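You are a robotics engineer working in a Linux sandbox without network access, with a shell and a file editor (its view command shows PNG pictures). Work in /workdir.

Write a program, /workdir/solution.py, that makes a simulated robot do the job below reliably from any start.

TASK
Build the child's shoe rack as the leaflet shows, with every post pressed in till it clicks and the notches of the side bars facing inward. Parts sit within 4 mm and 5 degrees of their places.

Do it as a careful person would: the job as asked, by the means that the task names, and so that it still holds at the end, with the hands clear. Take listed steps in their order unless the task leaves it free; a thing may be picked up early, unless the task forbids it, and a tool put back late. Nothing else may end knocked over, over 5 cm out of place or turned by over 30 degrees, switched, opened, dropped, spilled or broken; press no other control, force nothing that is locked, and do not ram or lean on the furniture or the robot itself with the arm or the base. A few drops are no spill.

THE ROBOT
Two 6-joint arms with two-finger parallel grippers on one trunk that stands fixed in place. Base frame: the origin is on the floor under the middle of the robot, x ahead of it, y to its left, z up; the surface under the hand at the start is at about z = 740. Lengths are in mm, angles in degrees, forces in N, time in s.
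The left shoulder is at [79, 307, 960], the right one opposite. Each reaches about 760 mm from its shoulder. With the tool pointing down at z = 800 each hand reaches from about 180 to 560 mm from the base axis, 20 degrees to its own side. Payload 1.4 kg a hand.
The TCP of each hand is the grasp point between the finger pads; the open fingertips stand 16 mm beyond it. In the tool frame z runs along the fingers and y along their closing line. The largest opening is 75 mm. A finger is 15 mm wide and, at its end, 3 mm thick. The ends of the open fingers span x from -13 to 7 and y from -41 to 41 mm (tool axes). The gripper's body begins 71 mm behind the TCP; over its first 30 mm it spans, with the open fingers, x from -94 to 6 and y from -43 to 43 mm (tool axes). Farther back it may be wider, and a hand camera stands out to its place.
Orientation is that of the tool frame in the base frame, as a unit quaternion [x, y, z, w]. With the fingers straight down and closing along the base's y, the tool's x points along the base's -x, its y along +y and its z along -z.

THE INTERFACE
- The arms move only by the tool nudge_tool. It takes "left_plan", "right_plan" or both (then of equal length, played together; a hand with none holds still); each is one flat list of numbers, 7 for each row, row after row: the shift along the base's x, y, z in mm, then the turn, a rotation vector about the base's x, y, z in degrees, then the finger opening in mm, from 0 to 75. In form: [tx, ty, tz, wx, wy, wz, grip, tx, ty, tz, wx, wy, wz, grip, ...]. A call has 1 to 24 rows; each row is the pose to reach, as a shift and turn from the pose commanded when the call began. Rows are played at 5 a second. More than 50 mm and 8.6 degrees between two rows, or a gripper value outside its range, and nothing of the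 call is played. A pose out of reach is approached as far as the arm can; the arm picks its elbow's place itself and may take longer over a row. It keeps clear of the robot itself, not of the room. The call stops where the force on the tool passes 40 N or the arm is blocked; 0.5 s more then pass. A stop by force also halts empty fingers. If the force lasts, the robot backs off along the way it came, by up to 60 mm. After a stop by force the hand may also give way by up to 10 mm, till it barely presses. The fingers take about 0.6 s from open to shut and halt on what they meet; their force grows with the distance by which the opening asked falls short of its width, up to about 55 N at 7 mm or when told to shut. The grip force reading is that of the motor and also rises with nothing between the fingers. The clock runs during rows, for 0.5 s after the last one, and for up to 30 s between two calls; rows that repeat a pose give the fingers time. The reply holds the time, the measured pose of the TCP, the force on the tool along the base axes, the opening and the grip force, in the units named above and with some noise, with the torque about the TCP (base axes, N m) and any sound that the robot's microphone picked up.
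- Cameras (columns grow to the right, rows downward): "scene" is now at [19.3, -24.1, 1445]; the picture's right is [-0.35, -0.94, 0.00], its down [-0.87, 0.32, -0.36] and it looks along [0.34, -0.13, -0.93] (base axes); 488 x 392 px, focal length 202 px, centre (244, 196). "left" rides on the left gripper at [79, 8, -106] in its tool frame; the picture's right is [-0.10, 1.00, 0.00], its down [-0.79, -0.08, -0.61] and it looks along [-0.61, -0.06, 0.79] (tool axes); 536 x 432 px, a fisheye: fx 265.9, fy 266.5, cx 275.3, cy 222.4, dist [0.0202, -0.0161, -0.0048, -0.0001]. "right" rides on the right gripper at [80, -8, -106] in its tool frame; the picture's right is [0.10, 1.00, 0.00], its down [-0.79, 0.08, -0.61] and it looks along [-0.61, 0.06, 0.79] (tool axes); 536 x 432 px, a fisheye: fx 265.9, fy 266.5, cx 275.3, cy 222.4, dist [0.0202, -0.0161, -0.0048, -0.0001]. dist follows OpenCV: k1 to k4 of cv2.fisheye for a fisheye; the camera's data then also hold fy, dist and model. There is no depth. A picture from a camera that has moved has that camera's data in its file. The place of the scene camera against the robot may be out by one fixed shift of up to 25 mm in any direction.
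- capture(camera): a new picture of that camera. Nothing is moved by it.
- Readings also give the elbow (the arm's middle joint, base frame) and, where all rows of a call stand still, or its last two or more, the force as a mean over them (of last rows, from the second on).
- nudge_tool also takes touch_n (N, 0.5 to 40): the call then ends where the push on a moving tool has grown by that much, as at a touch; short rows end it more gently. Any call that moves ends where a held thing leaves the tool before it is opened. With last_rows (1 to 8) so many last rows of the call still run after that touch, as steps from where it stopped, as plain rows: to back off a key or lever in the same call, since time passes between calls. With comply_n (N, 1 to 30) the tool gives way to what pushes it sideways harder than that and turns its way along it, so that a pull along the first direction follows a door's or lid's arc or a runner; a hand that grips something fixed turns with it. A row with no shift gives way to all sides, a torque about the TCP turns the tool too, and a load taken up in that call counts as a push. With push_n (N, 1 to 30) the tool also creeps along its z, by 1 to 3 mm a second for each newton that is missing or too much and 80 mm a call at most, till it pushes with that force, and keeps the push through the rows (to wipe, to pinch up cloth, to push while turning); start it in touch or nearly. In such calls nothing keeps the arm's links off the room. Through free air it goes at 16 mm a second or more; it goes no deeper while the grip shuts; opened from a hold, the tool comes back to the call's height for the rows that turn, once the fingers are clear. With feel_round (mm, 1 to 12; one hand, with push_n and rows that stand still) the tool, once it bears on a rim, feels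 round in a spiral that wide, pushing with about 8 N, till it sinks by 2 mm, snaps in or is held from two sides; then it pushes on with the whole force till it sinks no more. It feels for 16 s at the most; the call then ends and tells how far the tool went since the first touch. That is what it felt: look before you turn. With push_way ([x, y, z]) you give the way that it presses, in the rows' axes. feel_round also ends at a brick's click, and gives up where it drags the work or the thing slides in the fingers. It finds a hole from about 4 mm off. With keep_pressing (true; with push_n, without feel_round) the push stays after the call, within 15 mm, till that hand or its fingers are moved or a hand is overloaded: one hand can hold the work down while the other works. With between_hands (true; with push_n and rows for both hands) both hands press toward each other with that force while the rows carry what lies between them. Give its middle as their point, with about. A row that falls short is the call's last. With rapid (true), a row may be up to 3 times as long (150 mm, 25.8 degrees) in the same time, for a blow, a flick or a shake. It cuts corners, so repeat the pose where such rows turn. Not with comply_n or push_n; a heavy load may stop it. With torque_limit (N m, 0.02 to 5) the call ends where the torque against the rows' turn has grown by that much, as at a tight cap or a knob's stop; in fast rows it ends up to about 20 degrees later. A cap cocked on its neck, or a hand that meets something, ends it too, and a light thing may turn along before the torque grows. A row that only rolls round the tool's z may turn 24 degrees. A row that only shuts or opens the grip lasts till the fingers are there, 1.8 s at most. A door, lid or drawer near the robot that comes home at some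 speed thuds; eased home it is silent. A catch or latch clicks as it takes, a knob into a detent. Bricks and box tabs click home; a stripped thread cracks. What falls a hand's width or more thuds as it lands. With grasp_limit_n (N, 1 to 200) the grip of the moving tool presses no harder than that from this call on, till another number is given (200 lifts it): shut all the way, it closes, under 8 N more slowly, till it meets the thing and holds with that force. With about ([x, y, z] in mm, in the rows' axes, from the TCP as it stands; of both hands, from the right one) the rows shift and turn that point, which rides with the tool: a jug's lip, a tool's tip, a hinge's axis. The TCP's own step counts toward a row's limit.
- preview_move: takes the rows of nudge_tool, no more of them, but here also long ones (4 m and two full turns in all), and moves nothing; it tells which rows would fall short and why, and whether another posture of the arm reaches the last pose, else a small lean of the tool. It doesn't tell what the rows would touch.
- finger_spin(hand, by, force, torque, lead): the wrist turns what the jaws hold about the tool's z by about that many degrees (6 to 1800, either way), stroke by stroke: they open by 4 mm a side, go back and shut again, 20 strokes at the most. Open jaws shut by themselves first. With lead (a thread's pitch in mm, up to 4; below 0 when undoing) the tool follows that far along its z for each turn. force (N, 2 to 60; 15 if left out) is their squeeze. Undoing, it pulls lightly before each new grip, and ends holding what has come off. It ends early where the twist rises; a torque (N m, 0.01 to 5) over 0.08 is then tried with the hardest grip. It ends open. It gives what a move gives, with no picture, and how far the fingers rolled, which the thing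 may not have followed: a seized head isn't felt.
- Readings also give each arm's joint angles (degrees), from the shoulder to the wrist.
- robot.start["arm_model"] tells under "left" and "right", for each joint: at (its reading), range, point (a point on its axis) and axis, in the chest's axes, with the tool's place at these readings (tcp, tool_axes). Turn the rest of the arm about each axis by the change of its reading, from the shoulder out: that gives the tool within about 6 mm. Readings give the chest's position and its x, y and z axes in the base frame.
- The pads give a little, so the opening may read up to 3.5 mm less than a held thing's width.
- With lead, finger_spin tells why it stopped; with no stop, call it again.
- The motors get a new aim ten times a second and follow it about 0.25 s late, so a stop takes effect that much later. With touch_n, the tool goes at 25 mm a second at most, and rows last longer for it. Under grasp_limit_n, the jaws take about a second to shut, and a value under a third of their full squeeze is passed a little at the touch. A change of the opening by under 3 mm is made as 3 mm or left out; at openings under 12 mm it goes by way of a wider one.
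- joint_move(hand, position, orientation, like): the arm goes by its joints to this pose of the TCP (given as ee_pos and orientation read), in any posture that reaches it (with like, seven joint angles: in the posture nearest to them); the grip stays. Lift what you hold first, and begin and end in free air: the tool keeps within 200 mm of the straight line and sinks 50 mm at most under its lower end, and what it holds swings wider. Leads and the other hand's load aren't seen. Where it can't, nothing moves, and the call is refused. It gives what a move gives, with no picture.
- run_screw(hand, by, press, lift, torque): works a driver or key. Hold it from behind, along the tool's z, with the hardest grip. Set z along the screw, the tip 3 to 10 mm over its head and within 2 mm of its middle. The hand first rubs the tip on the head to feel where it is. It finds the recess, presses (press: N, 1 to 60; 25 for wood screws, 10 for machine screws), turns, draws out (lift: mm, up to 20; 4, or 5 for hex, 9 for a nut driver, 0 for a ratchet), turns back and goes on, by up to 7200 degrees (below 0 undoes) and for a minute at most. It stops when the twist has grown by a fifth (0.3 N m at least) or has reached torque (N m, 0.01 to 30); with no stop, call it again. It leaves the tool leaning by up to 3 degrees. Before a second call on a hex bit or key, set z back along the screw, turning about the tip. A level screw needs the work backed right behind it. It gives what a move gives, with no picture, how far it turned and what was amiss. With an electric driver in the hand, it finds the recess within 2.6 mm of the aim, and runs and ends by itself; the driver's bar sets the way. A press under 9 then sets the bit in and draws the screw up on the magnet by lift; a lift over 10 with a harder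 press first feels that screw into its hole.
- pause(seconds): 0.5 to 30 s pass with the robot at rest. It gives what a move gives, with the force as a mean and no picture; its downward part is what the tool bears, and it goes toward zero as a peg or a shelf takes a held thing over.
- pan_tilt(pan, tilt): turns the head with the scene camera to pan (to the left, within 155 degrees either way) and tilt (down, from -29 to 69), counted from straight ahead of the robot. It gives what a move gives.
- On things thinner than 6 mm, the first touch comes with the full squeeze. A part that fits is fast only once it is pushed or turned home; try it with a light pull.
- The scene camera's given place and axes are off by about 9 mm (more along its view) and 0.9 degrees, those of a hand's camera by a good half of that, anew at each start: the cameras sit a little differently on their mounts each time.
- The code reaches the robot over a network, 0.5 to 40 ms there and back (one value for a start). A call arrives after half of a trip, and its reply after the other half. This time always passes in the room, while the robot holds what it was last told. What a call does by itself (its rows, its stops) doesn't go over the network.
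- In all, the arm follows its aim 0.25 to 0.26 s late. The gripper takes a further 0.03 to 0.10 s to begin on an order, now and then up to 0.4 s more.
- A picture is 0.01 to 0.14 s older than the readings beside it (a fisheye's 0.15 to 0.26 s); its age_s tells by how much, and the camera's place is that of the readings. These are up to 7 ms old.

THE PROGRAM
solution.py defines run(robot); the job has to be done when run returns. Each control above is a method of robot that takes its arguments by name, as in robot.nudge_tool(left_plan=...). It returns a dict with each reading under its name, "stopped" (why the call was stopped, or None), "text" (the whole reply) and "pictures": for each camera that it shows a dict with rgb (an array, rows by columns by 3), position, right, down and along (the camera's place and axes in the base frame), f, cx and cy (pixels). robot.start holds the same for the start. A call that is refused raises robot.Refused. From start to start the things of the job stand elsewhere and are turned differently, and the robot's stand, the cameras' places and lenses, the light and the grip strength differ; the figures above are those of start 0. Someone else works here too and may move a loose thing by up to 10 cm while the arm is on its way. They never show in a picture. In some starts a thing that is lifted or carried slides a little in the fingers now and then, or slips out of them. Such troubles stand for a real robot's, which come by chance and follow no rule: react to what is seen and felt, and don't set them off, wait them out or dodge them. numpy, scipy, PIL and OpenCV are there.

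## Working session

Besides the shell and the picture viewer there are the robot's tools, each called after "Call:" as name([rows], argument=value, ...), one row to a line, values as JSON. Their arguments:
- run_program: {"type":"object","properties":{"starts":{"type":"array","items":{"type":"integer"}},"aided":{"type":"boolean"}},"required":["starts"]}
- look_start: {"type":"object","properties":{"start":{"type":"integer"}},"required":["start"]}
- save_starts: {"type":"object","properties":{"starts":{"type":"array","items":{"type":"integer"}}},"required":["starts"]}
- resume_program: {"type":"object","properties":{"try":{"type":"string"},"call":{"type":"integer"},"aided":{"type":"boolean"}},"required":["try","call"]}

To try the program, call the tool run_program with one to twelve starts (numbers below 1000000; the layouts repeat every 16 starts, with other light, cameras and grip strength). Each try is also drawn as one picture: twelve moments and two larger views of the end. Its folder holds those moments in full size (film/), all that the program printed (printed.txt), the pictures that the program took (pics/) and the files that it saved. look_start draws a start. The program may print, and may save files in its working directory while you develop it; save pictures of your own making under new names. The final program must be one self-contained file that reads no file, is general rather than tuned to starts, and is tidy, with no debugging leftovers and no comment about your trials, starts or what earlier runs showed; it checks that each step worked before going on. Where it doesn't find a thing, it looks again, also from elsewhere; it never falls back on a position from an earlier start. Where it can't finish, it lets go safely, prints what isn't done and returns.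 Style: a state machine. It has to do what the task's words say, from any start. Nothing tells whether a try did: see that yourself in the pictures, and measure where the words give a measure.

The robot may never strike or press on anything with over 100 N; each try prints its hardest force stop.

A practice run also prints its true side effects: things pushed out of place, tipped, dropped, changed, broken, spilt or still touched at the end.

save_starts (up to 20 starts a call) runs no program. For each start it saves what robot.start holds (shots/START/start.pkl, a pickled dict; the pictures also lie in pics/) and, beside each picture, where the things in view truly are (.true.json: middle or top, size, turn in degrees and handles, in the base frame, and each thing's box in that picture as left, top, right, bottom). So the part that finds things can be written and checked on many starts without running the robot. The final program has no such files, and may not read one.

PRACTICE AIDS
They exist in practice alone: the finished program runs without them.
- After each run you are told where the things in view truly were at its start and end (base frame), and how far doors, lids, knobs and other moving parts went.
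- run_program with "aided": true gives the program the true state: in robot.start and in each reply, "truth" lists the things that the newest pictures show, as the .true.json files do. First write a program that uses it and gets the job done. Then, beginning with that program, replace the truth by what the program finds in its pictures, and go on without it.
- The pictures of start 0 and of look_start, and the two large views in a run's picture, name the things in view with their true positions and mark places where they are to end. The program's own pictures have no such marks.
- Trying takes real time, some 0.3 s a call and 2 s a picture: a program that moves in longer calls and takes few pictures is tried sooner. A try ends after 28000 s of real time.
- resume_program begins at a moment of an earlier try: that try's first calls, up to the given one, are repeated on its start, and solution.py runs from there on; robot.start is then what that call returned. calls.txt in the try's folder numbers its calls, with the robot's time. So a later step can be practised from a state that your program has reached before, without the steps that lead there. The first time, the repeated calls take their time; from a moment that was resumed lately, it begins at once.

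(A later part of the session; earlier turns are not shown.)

```bash
cd /workdir; grep -n -A75 "choose: upper far rail" runs/021_start0/trace.txt | head -5; awk '/fit: upper middle rail/{f=1} f' runs/021_start0/trace.txt | cut -c1-260 | head -120
```

```text
649:#638 choose: upper far rail 
650-#638 pick: upper middle rail ('right', 4.6, array([ 318.8, -432.1,  762.9]), array([ 0.3, -0. , -0.9]))
651-      #640 t=950 right 24 rows [ 316.4 -432.8  816.6] F [ 0.2 -0.4  2. ] w 30.1 
652-    look #641 right 0.2s known 21 ra2:66/119 sh0:93/95 ra18:59/76 ra17:77/52 po4:80/44 po3:90/39 | shelf [ 0.2  0.9 -0.9]; rail [-1.6  1.4  0.4]
653-      #643 t=953 right 9 rows [ 315.5 -431.8  763.8] F [0.1 0.4 2.7] w 30.1 
#646 fit: upper middle rail ('right', 1.2, array([ 357.1, -121.6,  999.5]), array([ 0.2,  0.4, -0.9]))
      #648 t=962 right 24 rows [ 318.8 -117.4 1063.2] F [2.6 2.6 2.2] w 10.8 
      #649 t=964 right 3 rows [ 319.  -117.  1057.4] F [3.4 1.6 2.7] w 10.8 
    look #650 right 0.3s known 21 sh0:99/79 po1:89/44 mi11:94/97 to13:97/64 ra20:78/74 ra19:85/54 ra15:92/65 po10:90/39 po9:93/59 po5:98/57 po6:77/22 | shelf [ 0.3  1.  -0.9]; rail [ 3.4 -0.3  1.5]
       misfit [ 38.   -6.4 -47.4  39.6  -5.9 -63.5] unsure 4.43
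      #653 t=969 left 14 rows [ 214.4  -27.7 1119. ] F [ 0.6 -3.4  2.9] w 74.6 
    look #654 left 0.4s known 21 ra2:83/112 sh0:97/156 to13:71/112 to14:96/102 mi12:84/115 ra18:85/74 mi11:89/27 ra20:96/54 ra15:85/81 ra16:87/82 ra19:94/77 ra17:85/88 po10:93/28 po8:50/62 po7:97/64 po4:50/58 po3:88/26 | shelf [ 0.7  1.1 -0.9]; rail [ 4.   2.5
       misfit [ 37.9  -9.2 -44.9  39.3  -8.7 -61.2] unsure 1.81
      #656 t=973 right 8 rows [ 357.5 -119.2 1039.4] F [3.1 1.8 2.8] w 10.8 
       hovered [ -0.4  -0.3 -23.2  -0.1  -0.3 -23.8]
    look #657 left 0.4s known 21 ra2:86/121 sh0:96/159 to13:72/109 to14:97/113 mi12:86/115 ra18:61/77 mi11:89/27 ra20:95/60 ra16:85/82 ra15:90/81 ra19:88/77 ra17:84/88 po10:93/28 po8:56/62 po7:97/64 po4:50/58 po3:85/26 | shelf [ 0.8  1.1 -0.9]; rail [ 4.   2.6
       misfit [ -1.4  -7.5 -20.8   0.9  -6.4 -45.1] unsure 1.96
       hovered [ -1.5  -1.  -17.4   0.8  -0.4 -25.7]
      #659 t=976 right 7 rows [ 358.3 -117.9 1020.8] F [3.5 1.6 1.7] w 10.8 
      #660 t=978 right 5 rows [ 356.9 -134.  1019.9] F [3.7 2.9 1.7] w 10.8 
      #661 t=979 right 5 rows [ 357.9 -129.6 1008.5] F [ 1.4 -1.5  1.9] w 10.8 
#661 secure: upper middle rail 
      #662 t=980 right 2 rows [ 357.8 -130.9 1006.9] F [ 0.9 -0.5  1.8] w 29.7 
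      #664 t=982 right 6 rows [ 357.1 -132.5 1062.3] F [-2.9 -3.2 -3.9] w 29.7 
    look #665 left 0.4s known 21 ra2:86/121 sh0:96/156 to13:75/119 to14:97/118 mi12:89/115 mi11:85/27 ra18:62/77 ra20:76/72 ra16:88/83 ra15:90/81 ra19:96/76 ra17:84/88 po10:93/28 po8:55/62 po7:96/46 po4:50/58 po3:86/28 | shelf [ 1.   1.6 -0.9]; rail [3.3 4.2 1
       seat misfit [ 2.2 -0.2  3.7 -4.8  0.  -8.1] unsure z 2.05
    look #667 right 0.3s known 21 sh0:96/106 po1:86/14 mi11:98/88 ra18:85/66 to13:100/31 ra19:90/83 ra16:72/40 ra20:98/45 ra15:92/77 po5:77/56 po6:94/31 po9:96/51 | shelf [ 0.9  1.4 -0.9]; rail [3.5 3.8 1.2]
       seat misfit [ -2.3  -0.2   5.8  -1.2   0.3 -10.1] unsure z 1.68
  TROUBLE the rail has not sunk into its place
#668 recover: upper middle rail 
#668 choose: upper middle rail 
#668 review: upper middle rail 
      #670 t=990 right 24 rows [ 217.6 -399.2  963.7] F [ 4.2 -1.7  2.5] w 75.0 
      #671 t=991 right 1 rows [ 217.5 -399.1  963.7] F [ 2.1 -1.2  1.1] w 75.0 
    look #672 right 0.5s known 21 ra2:80/209 sh0:91/165 po1:71/41 mi11:94/67 mi12:91/34 ra17:92/74 ra19:86/79 ra16:79/57 po4:78/58 po3:67/55 po5:100/62 po6:85/20 po9:100/33 | shelf [ 0.6 -0.5 -1. ]; rail [3.6 4.1 1.2]
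#673 choose: upper middle rail 
#673 pick: upper middle rail ('right', 3.9, array([ 359.5, -119.5, 1001.1]), array([ 0.2,  0.4, -0.9]))
      #675 t=998 right 21 rows [ 344.4 -122.2 1058.1] F [3.4 2.5 2.5] w 30.4 
    look #676 right 0.4s known 21 sh0:90/157 po1:100/12 mi11:95/105 to13:91/56 ra18:86/65 ra20:80/56 ra19:92/73 ra16:92/71 ra15:89/35 po10:81/26 po5:86/56 po6:84/25 po9:91/55 | shelf [ 0.8  0.1 -1. ]; rail [2.9 4.2 1.2]
      #678 t=1002 right 9 rows [ 357.7 -120.6 1002.7] F [0.  0.8 3.2] w 30.4 
      #679 t=1003 right 2 rows [ 358.6 -120.1 1002.6] F [1.2 1.  3.5] w 10.8 
      #681 t=1004 right 6 rows [ 357.7 -121.7 1057.8] F [-4.4 -2.3 -3.9] w 10.8 
#681 carry: upper middle rail 
#681 fit: upper middle rail ('right', 1.2, array([ 358.2, -120.9,  997.5]), array([ 0.2,  0.3, -0.9]))
      #682 t=1007 right 8 rows [ 317.8 -117.  1056.2] F [3.2 2.3 3.4] w 10.8 
    look #683 right 0.4s known 21 sh0:92/79 po1:89/45 mi11:95/98 to13:89/62 ra20:69/74 ra19:85/39 ra15:92/65 po10:92/40 po9:100/58 po5:77/57 po6:86/22 | shelf [ 0.5  1.  -1. ]; rail [3.3 3.9 1.7]
       misfit [ 40.5  -4.6 -46.8  39.8  -4.1 -64.6] unsure 5.38
      #685 t=1010 left 4 rows [ 222.2  -44.6 1099.9] F [-0.6  0.1  2.7] w 74.6 
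    look #686 left 0.5s known 21 ra2:83/124 sh0:92/131 to13:65/114 to14:99/111 mi12:90/115 ra18:84/77 ra20:74/73 ra16:86/88 ra15:87/87 ra19:96/76 ra17:84/90 po8:60/62 po4:48/58 po7:97/64 po3:89/28 | shelf [ 0.6  1.3 -1. ]; rail [ 3.7  2.5 -1.6]
       misfit [ 42.   -2.7 -51.   37.6  -2.7 -53.8] unsure 1.76
      #688 t=1014 right 8 rows [ 357.2 -114.8 1038.9] F [2.9 2.3 2.3] w 10.8 
       hovered [ -0.    1.5 -24.6   0.5   1.4 -22.9]
    look #689 left 0.4s known 21 sh0:93/133 ra2:81/123 to13:85/105 to14:96/111 mi12:89/114 ra18:80/79 ra20:81/69 ra16:88/88 ra15:87/87 ra19:96/77 ra17:86/90 po8:56/62 po4:50/58 po7:98/64 po3:90/29 | shelf [ 0.6  1.3 -1. ]; rail [ 3.3  1.8 -1.7]
       misfit [  0.   -5.2 -28.1   0.5  -4.8 -42.4] unsure 1.92
       hovered [ -0.1   1.3 -24.8   0.4   1.2 -23. ]
      #691 t=1017 right 7 rows [ 358.7 -112.9 1015.5] F [3.9 1.6 2.7] w 10.8 
      #692 t=1019 right 5 rows [ 358.2 -126.6 1015.1] F [3.3 2.4 1.7] w 10.8 
      #693 t=1020 right 5 rows [ 358.8 -123.2 1002.8] F [ 0.4 -0.5  2.1] w 10.8 
#693 secure: upper middle rail 
      #694 t=1022 right 2 rows [ 359.7 -122.5 1002.7] F [-0.1 -0.4  1.1] w 29.7 
      #696 t=1023 right 6 rows [ 358.9 -123.4 1058.1] F [-2.3 -2.3 -2.9] w 29.7 
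    look #697 left 0.4s known 21 sh0:90/136 ra2:83/123 to13:81/113 to14:95/113 mi12:92/114 ra18:88/91 ra20:74/90 ra16:90/88 ra15:85/87 ra19:95/78 ra17:84/90 po8:56/62 po4:50/58 po7:96/48 po3:93/29 | shelf [ 0.5  1.8 -1. ]; rail [ 1.3  4.3 -1.2]
       seat misfit [ 0.3  0.   0.5 -0.   0.  -0. ] unsure z 1.96
    look #699 right 0.3s known 21 sh0:93/99 po1:81/26 mi11:95/96 ra18:82/62 to13:93/58 ra19:93/76 ra20:96/46 ra16:89/36 ra15:92/71 po9:83/60 po5:91/56 po6:78/32 po10:77/22 | shelf [ 0.7  1.6 -1. ]; rail [ 3.5  4.1 -2.1]
       seat misfit [-1.5  0.   1.2 -2.3  0.   0.9] unsure z 1.55
#700 choose: upper middle rail 
#700 pick: upper near rail ('right', 4.6, array([ 318.2, -469.9,  762.9]), array([ 0.3, -0. , -0.9]))
      #702 t=1032 right 24 rows [ 370.4 -453.8  877.2] F [ 0.4 -0.3  2.1] w 29.7 
      #703 t=1034 right 8 rows [ 319.3 -471.6  819. ] F [-1.  -1.2  1.8] w 29.7 
    look #704 right 0.2s known 21 ra2:56/122 sh0:75/72 ra17:64/74 po3:85/41 | shelf [ 0.9  1.2 -1.1]; rail [-2.6  0.7  0.5]
      #706 t=1038 right 9 rows [ 316.4 -466.1  763.7] F [-0.7 -0.8  1.1] w 29.7 
      #707 t=1039 right 2 rows [ 317.3 -467.5  763.6] F [-0.5 -1.1  4.2] w 10.8 
      #709 t=1040 right 6 rows [ 319.4 -468.5  822.3] F [-0.2  1.3 -3.3] w 10.8 
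#709 carry: upper near rail 
#709 fit: upper near rail ('right', 1.1, array([ 317.4, -119.8,  998.9]), array([ 0.2,  0.3, -0.9]))
      #711 t=1045 left 19 rows [ 297.7  471.7 1024.2] F [-0.3  0.1  2.1] w 74.6 
      #713 t=1050 right 24 rows [ 273.8 -115.5 1067.5] F [2.8 1.3 2.2] w 10.8 
      #714 t=1052 right 4 rows [ 276.5 -114.4 1055.7] F [3.6 0.9 2. ] w 10.8 
    look #715 right 0.4s known 21 sh0:87/89 po1:100/65 mi11:95/86 to13:99/71 ra18:64/75 ra20:77/73 ra16:87/63 ra15:89/64 po10:93/30 po5:91/34 po6:91/32 po9:100/15 | shelf [ 0.9  1.2 -1.1]; rail [ 4.2 -2.1  0.9]
       misfit [ 39.7  -7.1 -46.1  40.5  -6.7 -61.7] unsure 4.45
      #718 t=1058 left 16 rows [ 255.7   57.  1173.8] F [ 1.3 -1.2 -0.7] w 74.6 
    look #719 left 0.6s known 21 ra2:80/143 sh0:83/128 to13:87/120 to14:96/70 mi12:88/91 ra17:60/55 ra18:72/74 ra20:56/90 mi11:88/48 ra16:94/72 ra19:74/74 po10:96/45 po8:44/62 po7:86/35 po4:50/58 po3:59/29 | shelf [ 1.   1.8 -1.1]; rail [ 4.7 -2.1 -7.8]
       misfit [ 41.6  -6.2 -47.7  37.9  -6.2 -40.7] unsure 3.98
      #722 t=1062 left 6 rows [ 286.    39.7 1125.7] F [-0.4 -0.3  0. ] w 74.6 
    look #723 left 0.7s known 21 sh0:93/165 ra2:63/62 to13:75/118 to14:90/70 mi12:88/91 mi11:90/31 po1:100/49 ra17:55/55 ra18:68/71 ra20:60/90 ra16:95/79 ra15:75/40 ra19:81/83 po10:93/30 po6:82/22 po8:42/62 po7:59/34 po4:50/58 po3:45/29 | shelf [ 1.   1.8 -1.1
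       misfit [ 41.6   1.9 -47.2  38.4   1.9 -39.9] unsure 2.27
      #725 t=1066 left 6 rows [ 219.    39.8 1160.5] F [ 1.3 -3.6  4. ] w 74.6 
    look #726 left 0.6s known 21 sh0:95/128 ra2:84/135 to13:80/125 to14:96/57 mi12:91/106 mi11:91/58 ra17:57/83 ra18:67/66 ra20:54/79 ra16:95/81 ra15:92/79 ra19:95/83 po10:95/40 po8:42/62 po4:50/58 po3:69/26 po9:94/16 po6:83/23 po1:100/17 | shelf [ 1.   1.7 -1
       misfit [ 43.6   2.1 -50.1  37.1   2.3 -36.7] unsure 2.06
      #728 t=1070 right 9 rows [ 316.4 -106.6 1049.9] F [3.6 0.8 2.9] w 10.8 
       hovered [ -0.4   0.4 -26.8  -0.3   0.3 -26.5]
    look #729 left 0.5s known 21 sh0:95/128 ra2:83/135 to13:81/120 to14:100/72 mi12:87/116 mi11:87/60 ra17:57/61 ra18:85/41 ra20:73/33 ra16:95/81 ra15:91/79 ra19:94/83 po10:95/41 po8:44/62 po7:94/34 po4:50/58 po6:83/23 po3:72/25 po9:94/17 po1:100/17 | shelf [ 
       misfit [  1.7  -5.  -33.7  -2.3  -5.  -37.6] unsure 2.11
      #731 t=1074 right 8 rows [ 316.6 -105.4 1050.8] F [3.9 1.7 2.4] w 10.8 
       hovered [ -0.4  -0.6 -24.6  -0.8  -0.5 -26. ]
      #732 t=1076 right 7 rows [ 316.2 -105.7 1025.9] F [2.5 0.8 2. ] w 10.8 
      #733 t=1078 right 5 rows [ 316.  -119.4 1025.6] F [2.4 2.9 1.4] w 10.8 
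      #734 t=1079 right 5 rows [ 316.  -115.7 1012.1] F [ 0.6 -1.   2.2] w 10.8 
#734 secure: upper near rail 
      #735 t=1080 right 2 rows [ 317.1 -115.6 1011.7] F [ 1.7 -0.3  1. ] w 29.7 
      #737 t=1082 right 6 rows [ 316.6 -115.9 1065.7] F [-1.7 -1.6 -3.6] w 29.7 
    look #738 left 0.4s known 21 sh0:80/133 ra2:82/135 to13:86/126 to14:100/76 mi12:92/103 mi11:91/58 ra17:44/90 ra18:69/85 ra20:53/72 ra16:96/81 ra15:87/78 ra19:95/83 po10:95/39 po8:40/62 po7:100/15 po4:50/58 po6:83/24 po3:65/26 po9:100/19 po1:100/19 | shelf 
       seat misfit [ 0.  0. -0.  0.  0. -0.] unsure z 3.30
    look #740 right 0.3s known 21 sh0:87/108 po1:92/63 mi11:94/97 to13:89/76 ra17:44/77 ra20:65/72 ra18:97/37 ra16:80/60 ra15:96/27 po10:92/40 po5:100/56 po9:98/51 | shelf [ 0.9  2.3 -1.1]; rail [-38.5   4.2  -1. ]
       seat misfit [ 0.  0. -0.  0.  0. -0.] unsure z 3.30
      #743 t=1087 left 8 rows [ 323.2   61.5 1065.1] F [-2.9  3.9 -4.1] w 74.6 
    look #744 left 0.3s known 21 sh0:60/162 to13:79/127 po1:98/106 mi11:59/37 ra20:69/85 ra18:66/70 ra17:21/62 ra15:91/43 ra16:100/69 ra19:100/51 mi12:79/19 to14:84/19 po9:83/23 po7:89/36 po3:79/33 | shelf [ 0.9  1.8 -1.1]; rail [-38.5   3.8  -1. ]
       seat misfit [ 0.  0. -0.  0.  0. -0.] unsure z 3.30
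      #747 t=1093 right 18 rows [ 325.5 -207.8 1110.1] F [ 1.3  0.8 -2.1] w 74.6 
    look #748 right 0.3s known 21 to14:90/105 mi12:91/35 ra20:74/89 ra18:72/75 ra17:24/34 ra15:100/79 po7:100/31 to13:88/25 po10:100/21 po3:47/19 ra2:45/55 | shelf [ 0.9  1.7 -1.1]; rail [-38.5   3.7  -1. ]
       seat misfit [ 0.  0. -0.  0.  0. -0.] unsure z 3.30
    look #750 left 0.5s known 21 sh0:56/159 to13:84/125 po1:93/106 mi11:53/36 ra20:66/88 ra18:73/71 ra17:63/54 ra16:97/69 ra19:100/51 mi12:85/27 to14:87/31 po9:86/22 po7:88/40 po3:79/33 | shelf [ 0.9  1.6 -1.1]; rail [-46.3  10.7  -1.6]
       seat misfit [ 8.1 -7.1  0.   7.4 -7.1  1.3] unsure z 7.09
    look #752 right 0.4s known 21 to14:91/104 mi12:94/36 ra20:73/88 ra18:71/75 ra17:41/34 ra15:95/38 po7:87/38 to13:72/25 po10:95/22 po3:47/19 ra2:44/55 | shelf [ 0.9  1.6 -1.1]; rail [-46.3  10.7  -1.6]
       seat misfit [ 8.1 -7.2  0.   7.4 -7.2  1.3] unsure z 7.09
      #755 t=1100 left 11 rows [ 250.7   23.9 1112.3] F [ 2.2 -2.1  3.4] w 74.6 
    look #756 left 0.5s known 21 ra2:83/130 to13:86/113 to14:94/109 mi12:89/107 ra17:48/92 ra18:83/90 ra20:84/89 sh0:82/99 ra15:91/64 ra16:82/71 ra19:94/64 po10:94/53 po8:42/64 po7:96/24 po4:50/60 po3:77/26 mi11:75/12 | shelf [ 1.   1.6 -1.1]; rail [-46.2  10.
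       seat misfit [ 8.1 -7.2  0.   7.4 -7.2  1.3] unsure z 7.09
      #758 t=1104 right 5 rows [ 288.2 -213.1 1120. ] F [0.6 0.8 2.2] w 74.6 
    look #759 right 0.4s known 21 to14:89/114 to13:92/53 mi12:95/44 ra18:96/94 ra17:33/86 ra20:96/92 ra15:92/96 ra16:91/69 mi11:90/30 po7:100/23 po10:100/28 po6:79/28 po3:77/13 sh0:11/18 ra2:41/49 | shelf [ 1.   1.5 -1.1]; rail [-46.2  10.6  -1.7]
       seat misfit [ 8.1 -7.2  0.   7.4 -7.2  1.4] unsure z 7.09
  TROUBLE the rail has not sunk into its place
#760 recover: upper near rail 
#760 choose: upper near rail 
#760 review: upper near rail 
```

```bash
cd /workdir; for s in 0 2 3 5; do echo "== $s"; grep -n "TROUBLE\|^#[0-9]* fit: .*rail\|^#[0-9]* fit: .*bar" runs/021_start$s/trace.txt | cut -c1-150; done
```

```text
== 0
154:  TROUBLE the post doesn't go in
193:#195 fit: right middle bar ('right', 0.1, array([ 355.2, -267.8,  870. ]), array([-0.,  0., -1.]))
228:#227 fit: left middle bar ('left', 2.4, array([371.5,  42. , 871.5]), array([-0.,  0., -1.]))
263:#258 fit: lower far rail ('right', 1.0, array([ 397.3, -118.1,  879.4]), array([ 0.3,  0. , -1. ]))
308:#305 fit: lower middle rail ('right', 0.6, array([ 358.9, -118.2,  877.4]), array([-0., -0., -1.]))
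347:#344 fit: lower near rail ('right', 0.3, array([ 318.6, -120.2,  880. ]), array([-0.,  0., -1.]))
520:#507 fit: right top bar ('right', 0.0, array([ 354.2, -271.4,  988.8]), array([ 0.5,  0. , -0.9]))
573:#560 fit: left top bar ('left', 0.8, array([351.6,  41.1, 992.5]), array([ 0.5,  0. , -0.9]))
612:#597 fit: upper far rail ('right', 3.2, array([ 396.7, -118.4,  998.7]), array([ 0.5,  0. , -0.9]))
657:#646 fit: upper middle rail ('right', 1.2, array([ 357.1, -121.6,  999.5]), array([ 0.2,  0.4, -0.9]))
680:  TROUBLE the rail has not sunk into its place
695:#681 fit: upper middle rail ('right', 1.2, array([ 358.2, -120.9,  997.5]), array([ 0.2,  0.3, -0.9]))
726:#709 fit: upper near rail ('right', 1.1, array([ 317.4, -119.8,  998.9]), array([ 0.2,  0.3, -0.9]))
773:  TROUBLE the rail has not sunk into its place
824:  TROUBLE no hand can bring a rail there
827:  TROUBLE no hand can bring a rail there
830:  TROUBLE no hand can bring a rail there
833:  TROUBLE no hand can bring a rail there
836:  TROUBLE no hand can bring a rail there
839:  TROUBLE no hand can bring a rail there
842:  TROUBLE no hand can bring a rail there
== 2
161:#166 fit: right middle bar ('left', 1.2, array([ 359.3, -127.5,  868.2]), array([ 0.5,  0. , -0.9]))
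199:#203 fit: left middle bar ('left', 0.1, array([347. , 185. , 873.8]), array([-0.,  0., -1.]))
234:#234 fit: lower far rail ('right', 1.5, array([397.1,  24.6, 879.2]), array([ 0.3,  0. , -1. ]))
274:#274 fit: lower middle rail ('right', 1.0, array([356.8,  22.8, 879.1]), array([ 0.3,  0. , -1. ]))
317:#318 fit: lower near rail ('right', 0.9, array([316.6,  21. , 878.8]), array([ 0.3,  0. , -1. ]))
353:  TROUBLE the rail has not sunk into its place
368:  TROUBLE the fingers missed the rail
380:  TROUBLE the fingers missed the rail
391:  TROUBLE the fingers missed the rail
401:#400 fit: lower near rail ('right', 3.3, array([315.8,  19.9, 879.5]), array([ 0.3,  0. , -1. ]))
448:  TROUBLE the rail has not sunk into its place
462:#463 fit: lower near rail ('right', 17.7, array([312.7,  20.3, 874.8]), array([ 1. ,  0. , -0.3]))
474:  TROUBLE the rail or the shelf has moved
484:#484 fit: lower near rail ('right', 6.1, array([314.8,  18.7, 877.1]), array([ 0.3, -0. , -1. ]))
518:  TROUBLE the rail has not sunk into its place
533:#532 fit: lower near rail ('right', 6.7, array([316.2,  20.1, 879.5]), array([ 0.2,  0. , -1. ]))
550:  TROUBLE the rail doesn't go in
560:#554 fit: lower near rail ('right', 6.5, array([317. ,  15.8, 872.7]), array([ 0.2, -0.1, -1. ]))
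573:  TROUBLE the rail and its seat are not seen well enough
581:  TROUBLE the shelf is not where it was
590:#579 fit: lower near rail ('right', 6.6, array([317.3,  13.3, 874.7]), array([-0.,  0., -1.]))
598:  TROUBLE the rail or the shelf has moved
== 3
81:  TROUBLE the post doesn't go in
106:  TROUBLE the post and its seat are not seen well enough
131:  TROUBLE the post doesn't go in
244:#239 fit: right middle bar ('right', 0.2, array([ 416.1, -235.9,  866.5]), array([ 0.7, -0.1, -0.7]))
288:#282 fit: left middle bar ('left', 0.2, array([474.1,  72.9, 871. ]), array([ 0.3, -0.1, -1. ]))
321:#311 fit: lower far rail ('right', 1.6, array([486.5, -90. , 879.7]), array([ 0.3, -0.1, -1. ]))
355:  TROUBLE the rail has not sunk into its place
370:#359 fit: lower far rail ('right', 2.5, array([486.6, -92.4, 879.9]), array([ 0.3, -0. , -1. ]))
389:  TROUBLE the rail doesn't go in
399:#383 fit: lower far rail ('right', 2.8, array([485.3, -94.1, 875.9]), array([ 0.3,  0.1, -1. ]))
420:  TROUBLE the rail doesn't go in
430:#409 fit: lower far rail ('right', 3.1, array([485.6, -95.5, 871.8]), array([ 0.1,  0.3, -1. ]))
450:  TROUBLE the rail doesn't go in
460:#435 fit: lower far rail ('right', 2.7, array([487.6, -96.5, 879.7]), array([ 0.1,  0.3, -0.9]))
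475:  TROUBLE the rail doesn't go in
485:#454 fit: lower far rail ('right', 3.8, array([486.4, -97.6, 881.2]), array([ 0.1,  0.4, -0.9]))
504:  TROUBLE the rail doesn't go in
514:#478 fit: lower far rail ('right', 4.1, array([484.9, -96.6, 875.9]), array([ 0.3,  0.4, -0.9]))
537:  TROUBLE the rail has not sunk into its place
551:#510 fit: lower far rail ('right', 2.2, array([ 476.2, -135.4,  883.3]), array([ 0.3, -0. , -1. ]))
568:  TROUBLE the rail doesn't go in
578:#532 fit: lower far rail ('right', 4.0, array([ 474.6, -137.4,  887.3]), array([ 0.3, -0.1, -1. ]))
596:  TROUBLE the rail doesn't go in
606:#554 fit: lower far rail ('right', 4.6, array([ 475.7, -136.7,  885.2]), array([ 0.3, -0.1, -1. ]))
621:  TROUBLE the rail doesn't go in
631:#572 fit: lower far rail ('right', 6.3, array([ 476.2, -136.5,  884.6]), array([ 0.3, -0.1, -1. ]))
641:  TROUBLE the rail or the shelf has moved
== 5
202:#217 fit: left middle bar ('left', 0.0, array([350.3,  71.2, 871.4]), array([ 0.2, -0.1, -1. ]))
237:#249 fit: right middle bar ('right', 0.1, array([ 241.3, -220. ,  870.7]), array([ 0.5, -0.1, -0.9]))
277:#288 fit: lower far rail ('right', 0.8, array([346.4, -94.3, 879.9]), array([ 0.2, -0.1, -1. ]))
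315:#326 fit: lower middle rail ('right', 0.5, array([308.9, -83.7, 879.4]), array([-0., -0., -1.]))
350:#360 fit: lower near rail ('right', 0.3, array([270.8, -70. , 880.6]), array([-0.,  0., -1.]))
381:  TROUBLE the rail has not sunk into its place
395:#402 fit: lower near rail ('right', 0.3, array([270.9, -68.8, 879.3]), array([-0., -0., -1.]))
409:  TROUBLE the rail and its seat are not seen well enough
418:#423 fit: lower near rail ('right', 1.9, array([271.5, -66.8, 882.7]), array([-0.,  0., -1.]))
584:  TROUBLE the post and its seat are not seen well enough
635:#632 fit: right top bar ('right', 0.2, array([ 258.2, -226.5,  989.4]), array([ 0.7, -0.2, -0.7]))
661:  TROUBLE the top bar has not sunk into its place
676:#670 fit: left top bar ('left', 0.1, array([349.6,  73.1, 992.2]), array([ 0.5, -0.1, -0.9]))
695:  TROUBLE the top bar doesn't go in
705:#694 fit: left top bar ('left', 1.1, array([345.8,  70. , 995.3]), array([ 0.5, -0.2, -0.9]))
720:  TROUBLE the top bar doesn't go in
730:#712 fit: left top bar ('left', 2.1, array([349.3,  71.8, 996.4]), array([ 0.5, -0.2, -0.9]))
748:  TROUBLE the top bar doesn't go in
758:#733 fit: left top bar ('left', 3.1, array([347.2,  71.7, 995.9]), array([ 0.5, -0.2, -0.9]))
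773:  TROUBLE the top bar doesn't go in
783:#751 fit: left top bar ('left', 4.0, array([344.9,  68.9, 995.9]), array([ 0.5, -0.2, -0.9]))
798:  TROUBLE the top bar doesn't go in
808:#769 fit: left top bar ('left', 5.1, array([347.4,  71.1, 995.3]), array([ 0.5, -0.2, -0.9]))
824:  TROUBLE the top bar doesn't go in
835:#789 fit: left top bar ('left', 6.0, array([345.4,  68.1, 996.8]), array([ 0.5, -0.2, -0.8]))
852:  TROUBLE the top bar doesn't go in
862:#809 fit: left top bar ('left', 6.9, array([347.4,  68.3, 996.6]), array([ 0.5, -0.2, -0.8]))
877:  TROUBLE the top bar doesn't go in
887:#827 fit: left top bar ('left', 7.7, array([346.9,  65.4, 997.6]), array([ 0.5, -0.2, -0.8]))
902:  TROUBLE the top bar doesn't go in
912:#845 fit: left top bar ('left', 8.7, array([346.2,  67.6, 996.3]), array([ 0.5, -0.2, -0.8]))
928:  TROUBLE the top bar doesn't go in
938:#864 fit: left top bar ('left', 9.7, array([346.5,  66. , 996.6]), array([ 0.5, -0.2, -0.8]))
954:  TROUBLE the top bar doesn't go in
```

```bash
cd /workdir; cat dev/t34.py; cat mont.py; ls runs/021_start0 runs/021_start0/film; python - <<'E'
import pickle
t=pickle.load(open('/workdir/runs/021_start0/snaps/truth738.pkl','rb'))
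for x in t: print(x)
E
```

```text
from common import *
# replay looks of a run with the present code
run=int(sys.argv[1]); ims=[]
for n in map(int,sys.argv[2:]):
    job=snap(run,n); b=job.belief; h,p=picture(job.folder,n); F={}
    f0=job.sight.follow
    def follow(v,t): F[t]=f=f0(v,t); return f
    job.sight.follow=follow
    class R:
        def capture(s,camera): return {'pictures':{h:p}}
    job.robot=R(); v=job.look(h)
    print(n,len(b.known()),' '.join(f'{t.kind.name[:2]}{b.things.index(t)}:{f.share*100:.0f}/{f.count}' for t,f in F.items() if f))
    ims.append(overlay(job.sight,v,s=1.5,fits=F))
mont(ims,'/workdir/v/a.png',2,1)
import sys, cv2, numpy as np
def mont(files, out, cols=2, s=1.0):
    ims=[cv2.imread(f) if isinstance(f,str) else f for f in files]
    ims=[cv2.resize(i,None,fx=s,fy=s,interpolation=cv2.INTER_CUBIC) for i in ims]
    h=max(i.shape[0] for i in ims); w=max(i.shape[1] for i in ims)
    rows=(len(ims)+cols-1)//cols
    M=np.zeros((rows*h,cols*w,3),np.uint8)
    for k,i in enumerate(ims):
        M[(k//cols)*h:(k//cols)*h+i.shape[0],(k%cols)*w:(k%cols)*w+i.shape[1]]=i
    cv2.imwrite(out,M)
if __name__=='__main__':
    mont(sys.argv[4:],sys.argv[1],int(sys.argv[2]),float(sys.argv[3]))
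runs/021_start0:
calls.txt
film
film.png
over
pics
printed.txt
snaps
solution.py
trace.txt

runs/021_start0/film:
00_0s.png
01_34s.png
02_88s.png
03_129s.png
04_177s.png
05_283s.png
06_399s.png
07_618s.png
08_724s.png
09_847s.png
10_1050s.png
11_1180s.png
{'name': 'bottom shelf', 'centre': [357.0, -115.0, 753.0], 'size': [337.0, 171.0, 26.0], 'yaw': -89.0, 'tilt': 0, 'foot_top_z': [740.0, 766.0]}
{'name': 'middle side bar', 'centre': [354.0, 40.0, 868.0], 'size': [25.0, 170.0, 40.0], 'yaw': -89.0, 'tilt': 1, 'foot_top_z': [848.0, 888.0]}
{'name': 'middle side bar', 'centre': [359.0, -271.0, 868.0], 'size': [25.0, 170.0, 40.0], 'yaw': 91.0, 'tilt': 0, 'foot_top_z': [848.0, 888.0]}
{'name': 'rack rail', 'centre': [397.0, -117.0, 996.0], 'size': [320.0, 12.0, 12.0], 'yaw': 91.0, 'tilt': 27, 'foot_top_z': [988.0, 1004.0]}
{'name': 'rack rail', 'centre': [316.0, -118.0, 874.0], 'size': [320.0, 12.0, 12.0], 'yaw': 91.0, 'tilt': 9, 'foot_top_z': [867.0, 881.0]}
{'name': 'rack rail', 'centre': [357.0, -118.0, 996.0], 'size': [320.0, 12.0, 12.0], 'yaw': 91.0, 'tilt': 9, 'foot_top_z': [989.0, 1003.0]}
{'name': 'top side bar', 'centre': [360.0, -272.0, 989.0], 'size': [25.0, 170.0, 38.0], 'yaw': 91.0, 'tilt': 0, 'foot_top_z': [970.0, 1008.0]}
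{'name': 'top side bar', 'centre': [354.0, 41.0, 989.0], 'size': [25.0, 170.0, 38.0], 'yaw': -89.0, 'tilt': 1, 'foot_top_z': [970.0, 1008.0]}
{'name': 'rack rail', 'centre': [363.0, -116.0, 823.0], 'size': [320.0, 12.0, 12.0], 'yaw': 101.0, 'tilt': 121, 'foot_top_z': [753.0, 892.0]}
{'name': 'rack rail', 'centre': [357.0, -117.0, 874.0], 'size': [320.0, 12.0, 12.0], 'yaw': 91.0, 'tilt': 9, 'foot_top_z': [867.0, 881.0]}
{'name': 'rack rail', 'centre': [397.0, -116.0, 874.0], 'size': [320.0, 12.0, 12.0], 'yaw': 91.0, 'tilt': 9, 'foot_top_z': [867.0, 881.0]}
{'name': 'rack post', 'centre': [426.0, 41.0, 807.0], 'size': [16.0, 16.0, 118.0], 'yaw': -164.0, 'tilt': 0, 'foot_top_z': [748.0, 866.0]}
{'name': 'rack post', 'centre': [282.0, 38.0, 807.0], 'size': [16.0, 16.0, 118.0], 'yaw': -135.0, 'tilt': 0, 'foot_top_z': [748.0, 866.0]}
{'name': 'rack post', 'centre': [288.0, -272.0, 807.0], 'size': [16.0, 16.0, 118.0], 'yaw': -29.0, 'tilt': 0, 'foot_top_z': [748.0, 866.0]}
{'name': 'rack post', 'centre': [432.0, -269.0, 807.0], 'size': [16.0, 16.0, 118.0], 'yaw': -89.0, 'tilt': 0, 'foot_top_z': [748.0, 866.0]}
{'name': 'rack post', 'centre': [426.0, 42.0, 929.0], 'size': [16.0, 16.0, 118.0], 'yaw': -134.0, 'tilt': 1, 'foot_top_z': [870.0, 988.0]}
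```

```bash
cd /workdir; python mont.py v/a.png 2 1.0 runs/021_start0/over/{719,723,726,729}.jpg
```

```text
(no output)
```

View /workdir/v/a.png

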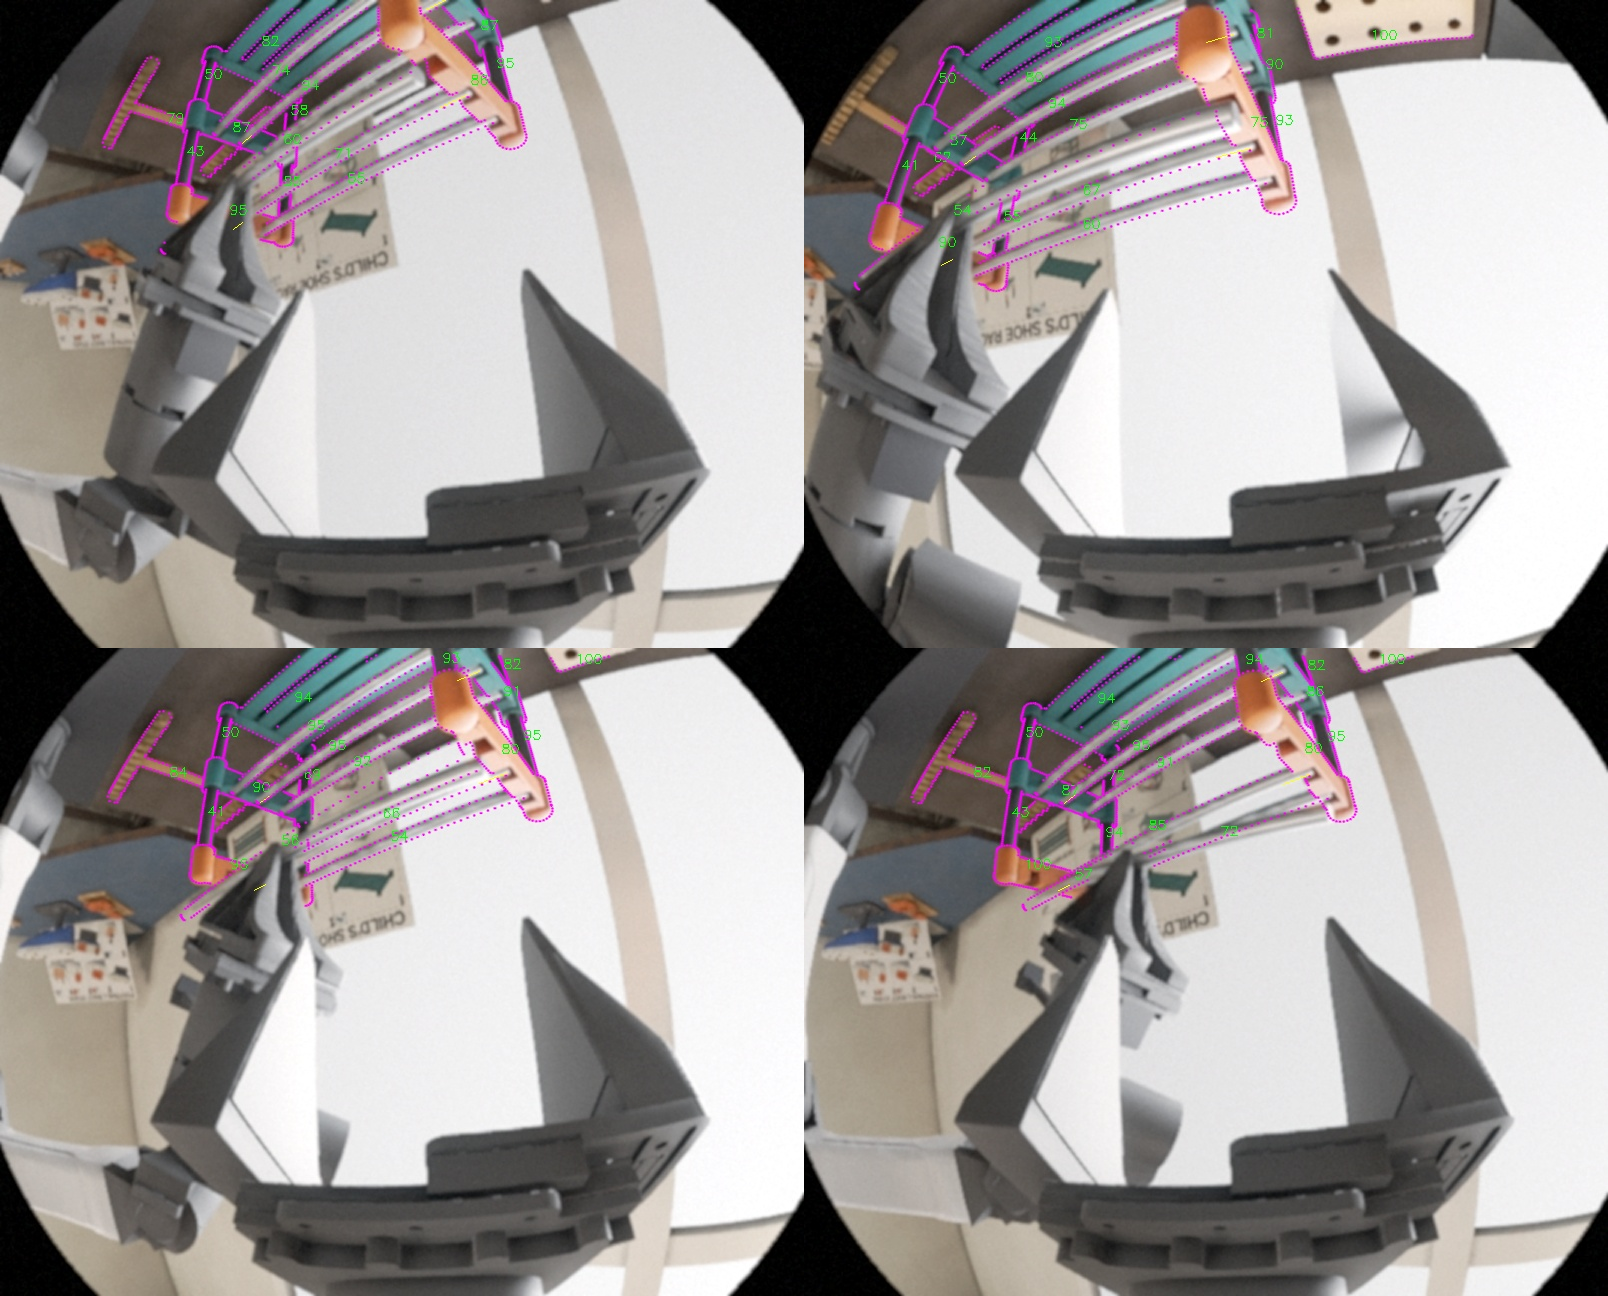

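```bash
cd /workdir/dev; python - <<'E'
import re
s=open('common.py').read()
s=s.replace("""def snap(run,n,kind='look'):
    f=glob.glob(f'/workdir/runs/{run:03d}_*/snaps/{kind}{n:03d}*.pkl') if kind=='look' else glob.glob(f'/workdir/runs/{run:03d}_*/snaps/state{n:03d}_{kind}.pkl')
    job=load_obj(f[0]); st=pickle.load(open('/workdir/shots/0/start.pkl','rb')); job.planner.fields=Planner(job.belief,job.room,job.sight,st).fields
""","""def folder(run):
    r,_,s=str(run).partition('.'); return glob.glob(f'/workdir/runs/{int(r):03d}_start{s or "*"}')[0]
ST=pickle.load(open('/workdir/shots/0/start.pkl','rb')); FIELDS={}
def snap(run,n,kind='look'):
    f=glob.glob(f'{folder(run)}/snaps/{kind}{n:03d}*.pkl') if kind=='look' else glob.glob(f'{folder(run)}/snaps/state{n:03d}_{kind}.pkl')
    job=load_obj(f[0])
    if not FIELDS: FIELDS.update(Planner(job.belief,job.room,job.sight,ST).fields)
    job.planner.fields=FIELDS
""")
open('common.py','w').write(s)
E
cat snap.py; sed -n 1,12p ../runs/021_start0/calls.txt; grep -n "look #" ../runs/021_start0/trace.txt | head -5; ls ../runs/021_start0/pics | head -12
```

```text
import pickle, os, time, io, traceback
def dump_obj(obj, path):
    names = {id(v): k for k, v in globals().items() if isinstance(v, Kind) or (isinstance(v, type) and v.__module__ == Kind.__module__)}
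    class P(pickle.Pickler):
        def persistent_id(s, o):
            if id(o) in names: return names[id(o)]
            if isinstance(o, View): return '<view>'
            if type(o).__name__ in ('Proxy', 'Fake'): return '<robot>'
    with open(path, 'wb') as f: P(f).dump(obj)
def load_obj(path, robot=None):
    class U(pickle.Unpickler):
        def persistent_load(s, k): return None if k == '<view>' else robot if k == '<robot>' else globals()[k]
    return U(open(path, 'rb')).load()
1 0.1 s preview_move
2 2.2 s nudge_tool
3 2.2 s preview_move
4 4.5 s nudge_tool
5 4.5 s capture
6 5.1 s preview_move
7 9.2 s nudge_tool
8 10.2 s pause
9 10.2 s capture
10 11.9 s preview_move
11 14.7 s nudge_tool
12 15.7 s pause
5:    look #8 left 1.6s known 11 sh0:97/465 to13:90/124 po1:90/71 po3:100/60 po4:93/76 po5:95/77 po8:100/61 po9:100/38 po6:98/82 po10:94/36 po7:65/51 | shelf [-0.5  4.7 -0. ]
7:    look #12 left 1.0s known 13 sh0:81/118 to13:93/138 po1:94/62 po6:100/50 po10:100/54 po5:53/43 mi11:84/150 to14:72/138 | shelf [-6.5  2.5 -0. ]
9:    look #16 left 0.5s known 13 po1:88/75 to14:65/129 mi11:98/151 to13:100/65 po3:96/78 po4:96/80 po7:73/74 po5:96/74 po8:88/82 po9:95/82 po10:89/76 po6:82/39 sh0:99/105 | shelf [-1.7  1.  -0. ]
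11:    look #20 right 0.4s known 13 sh0:99/399 to13:85/68 | shelf [ 1.   1.5 -0. ]
14:    look #26 right 1.2s known 20 sh0:100/50 ra2:73/134 ra20:100/94 ra19:99/103 ra18:99/99 ra16:95/94 ra17:100/91 ra15:95/87 | shelf [-1.1  0.5 -0.1]
000_left.json
000_left.png
000_right.json
000_right.png
000_scene.json
000_scene.png
005_scene.json
005_scene.png
010_left.json
010_left.png
015_left.json
015_left.png
```

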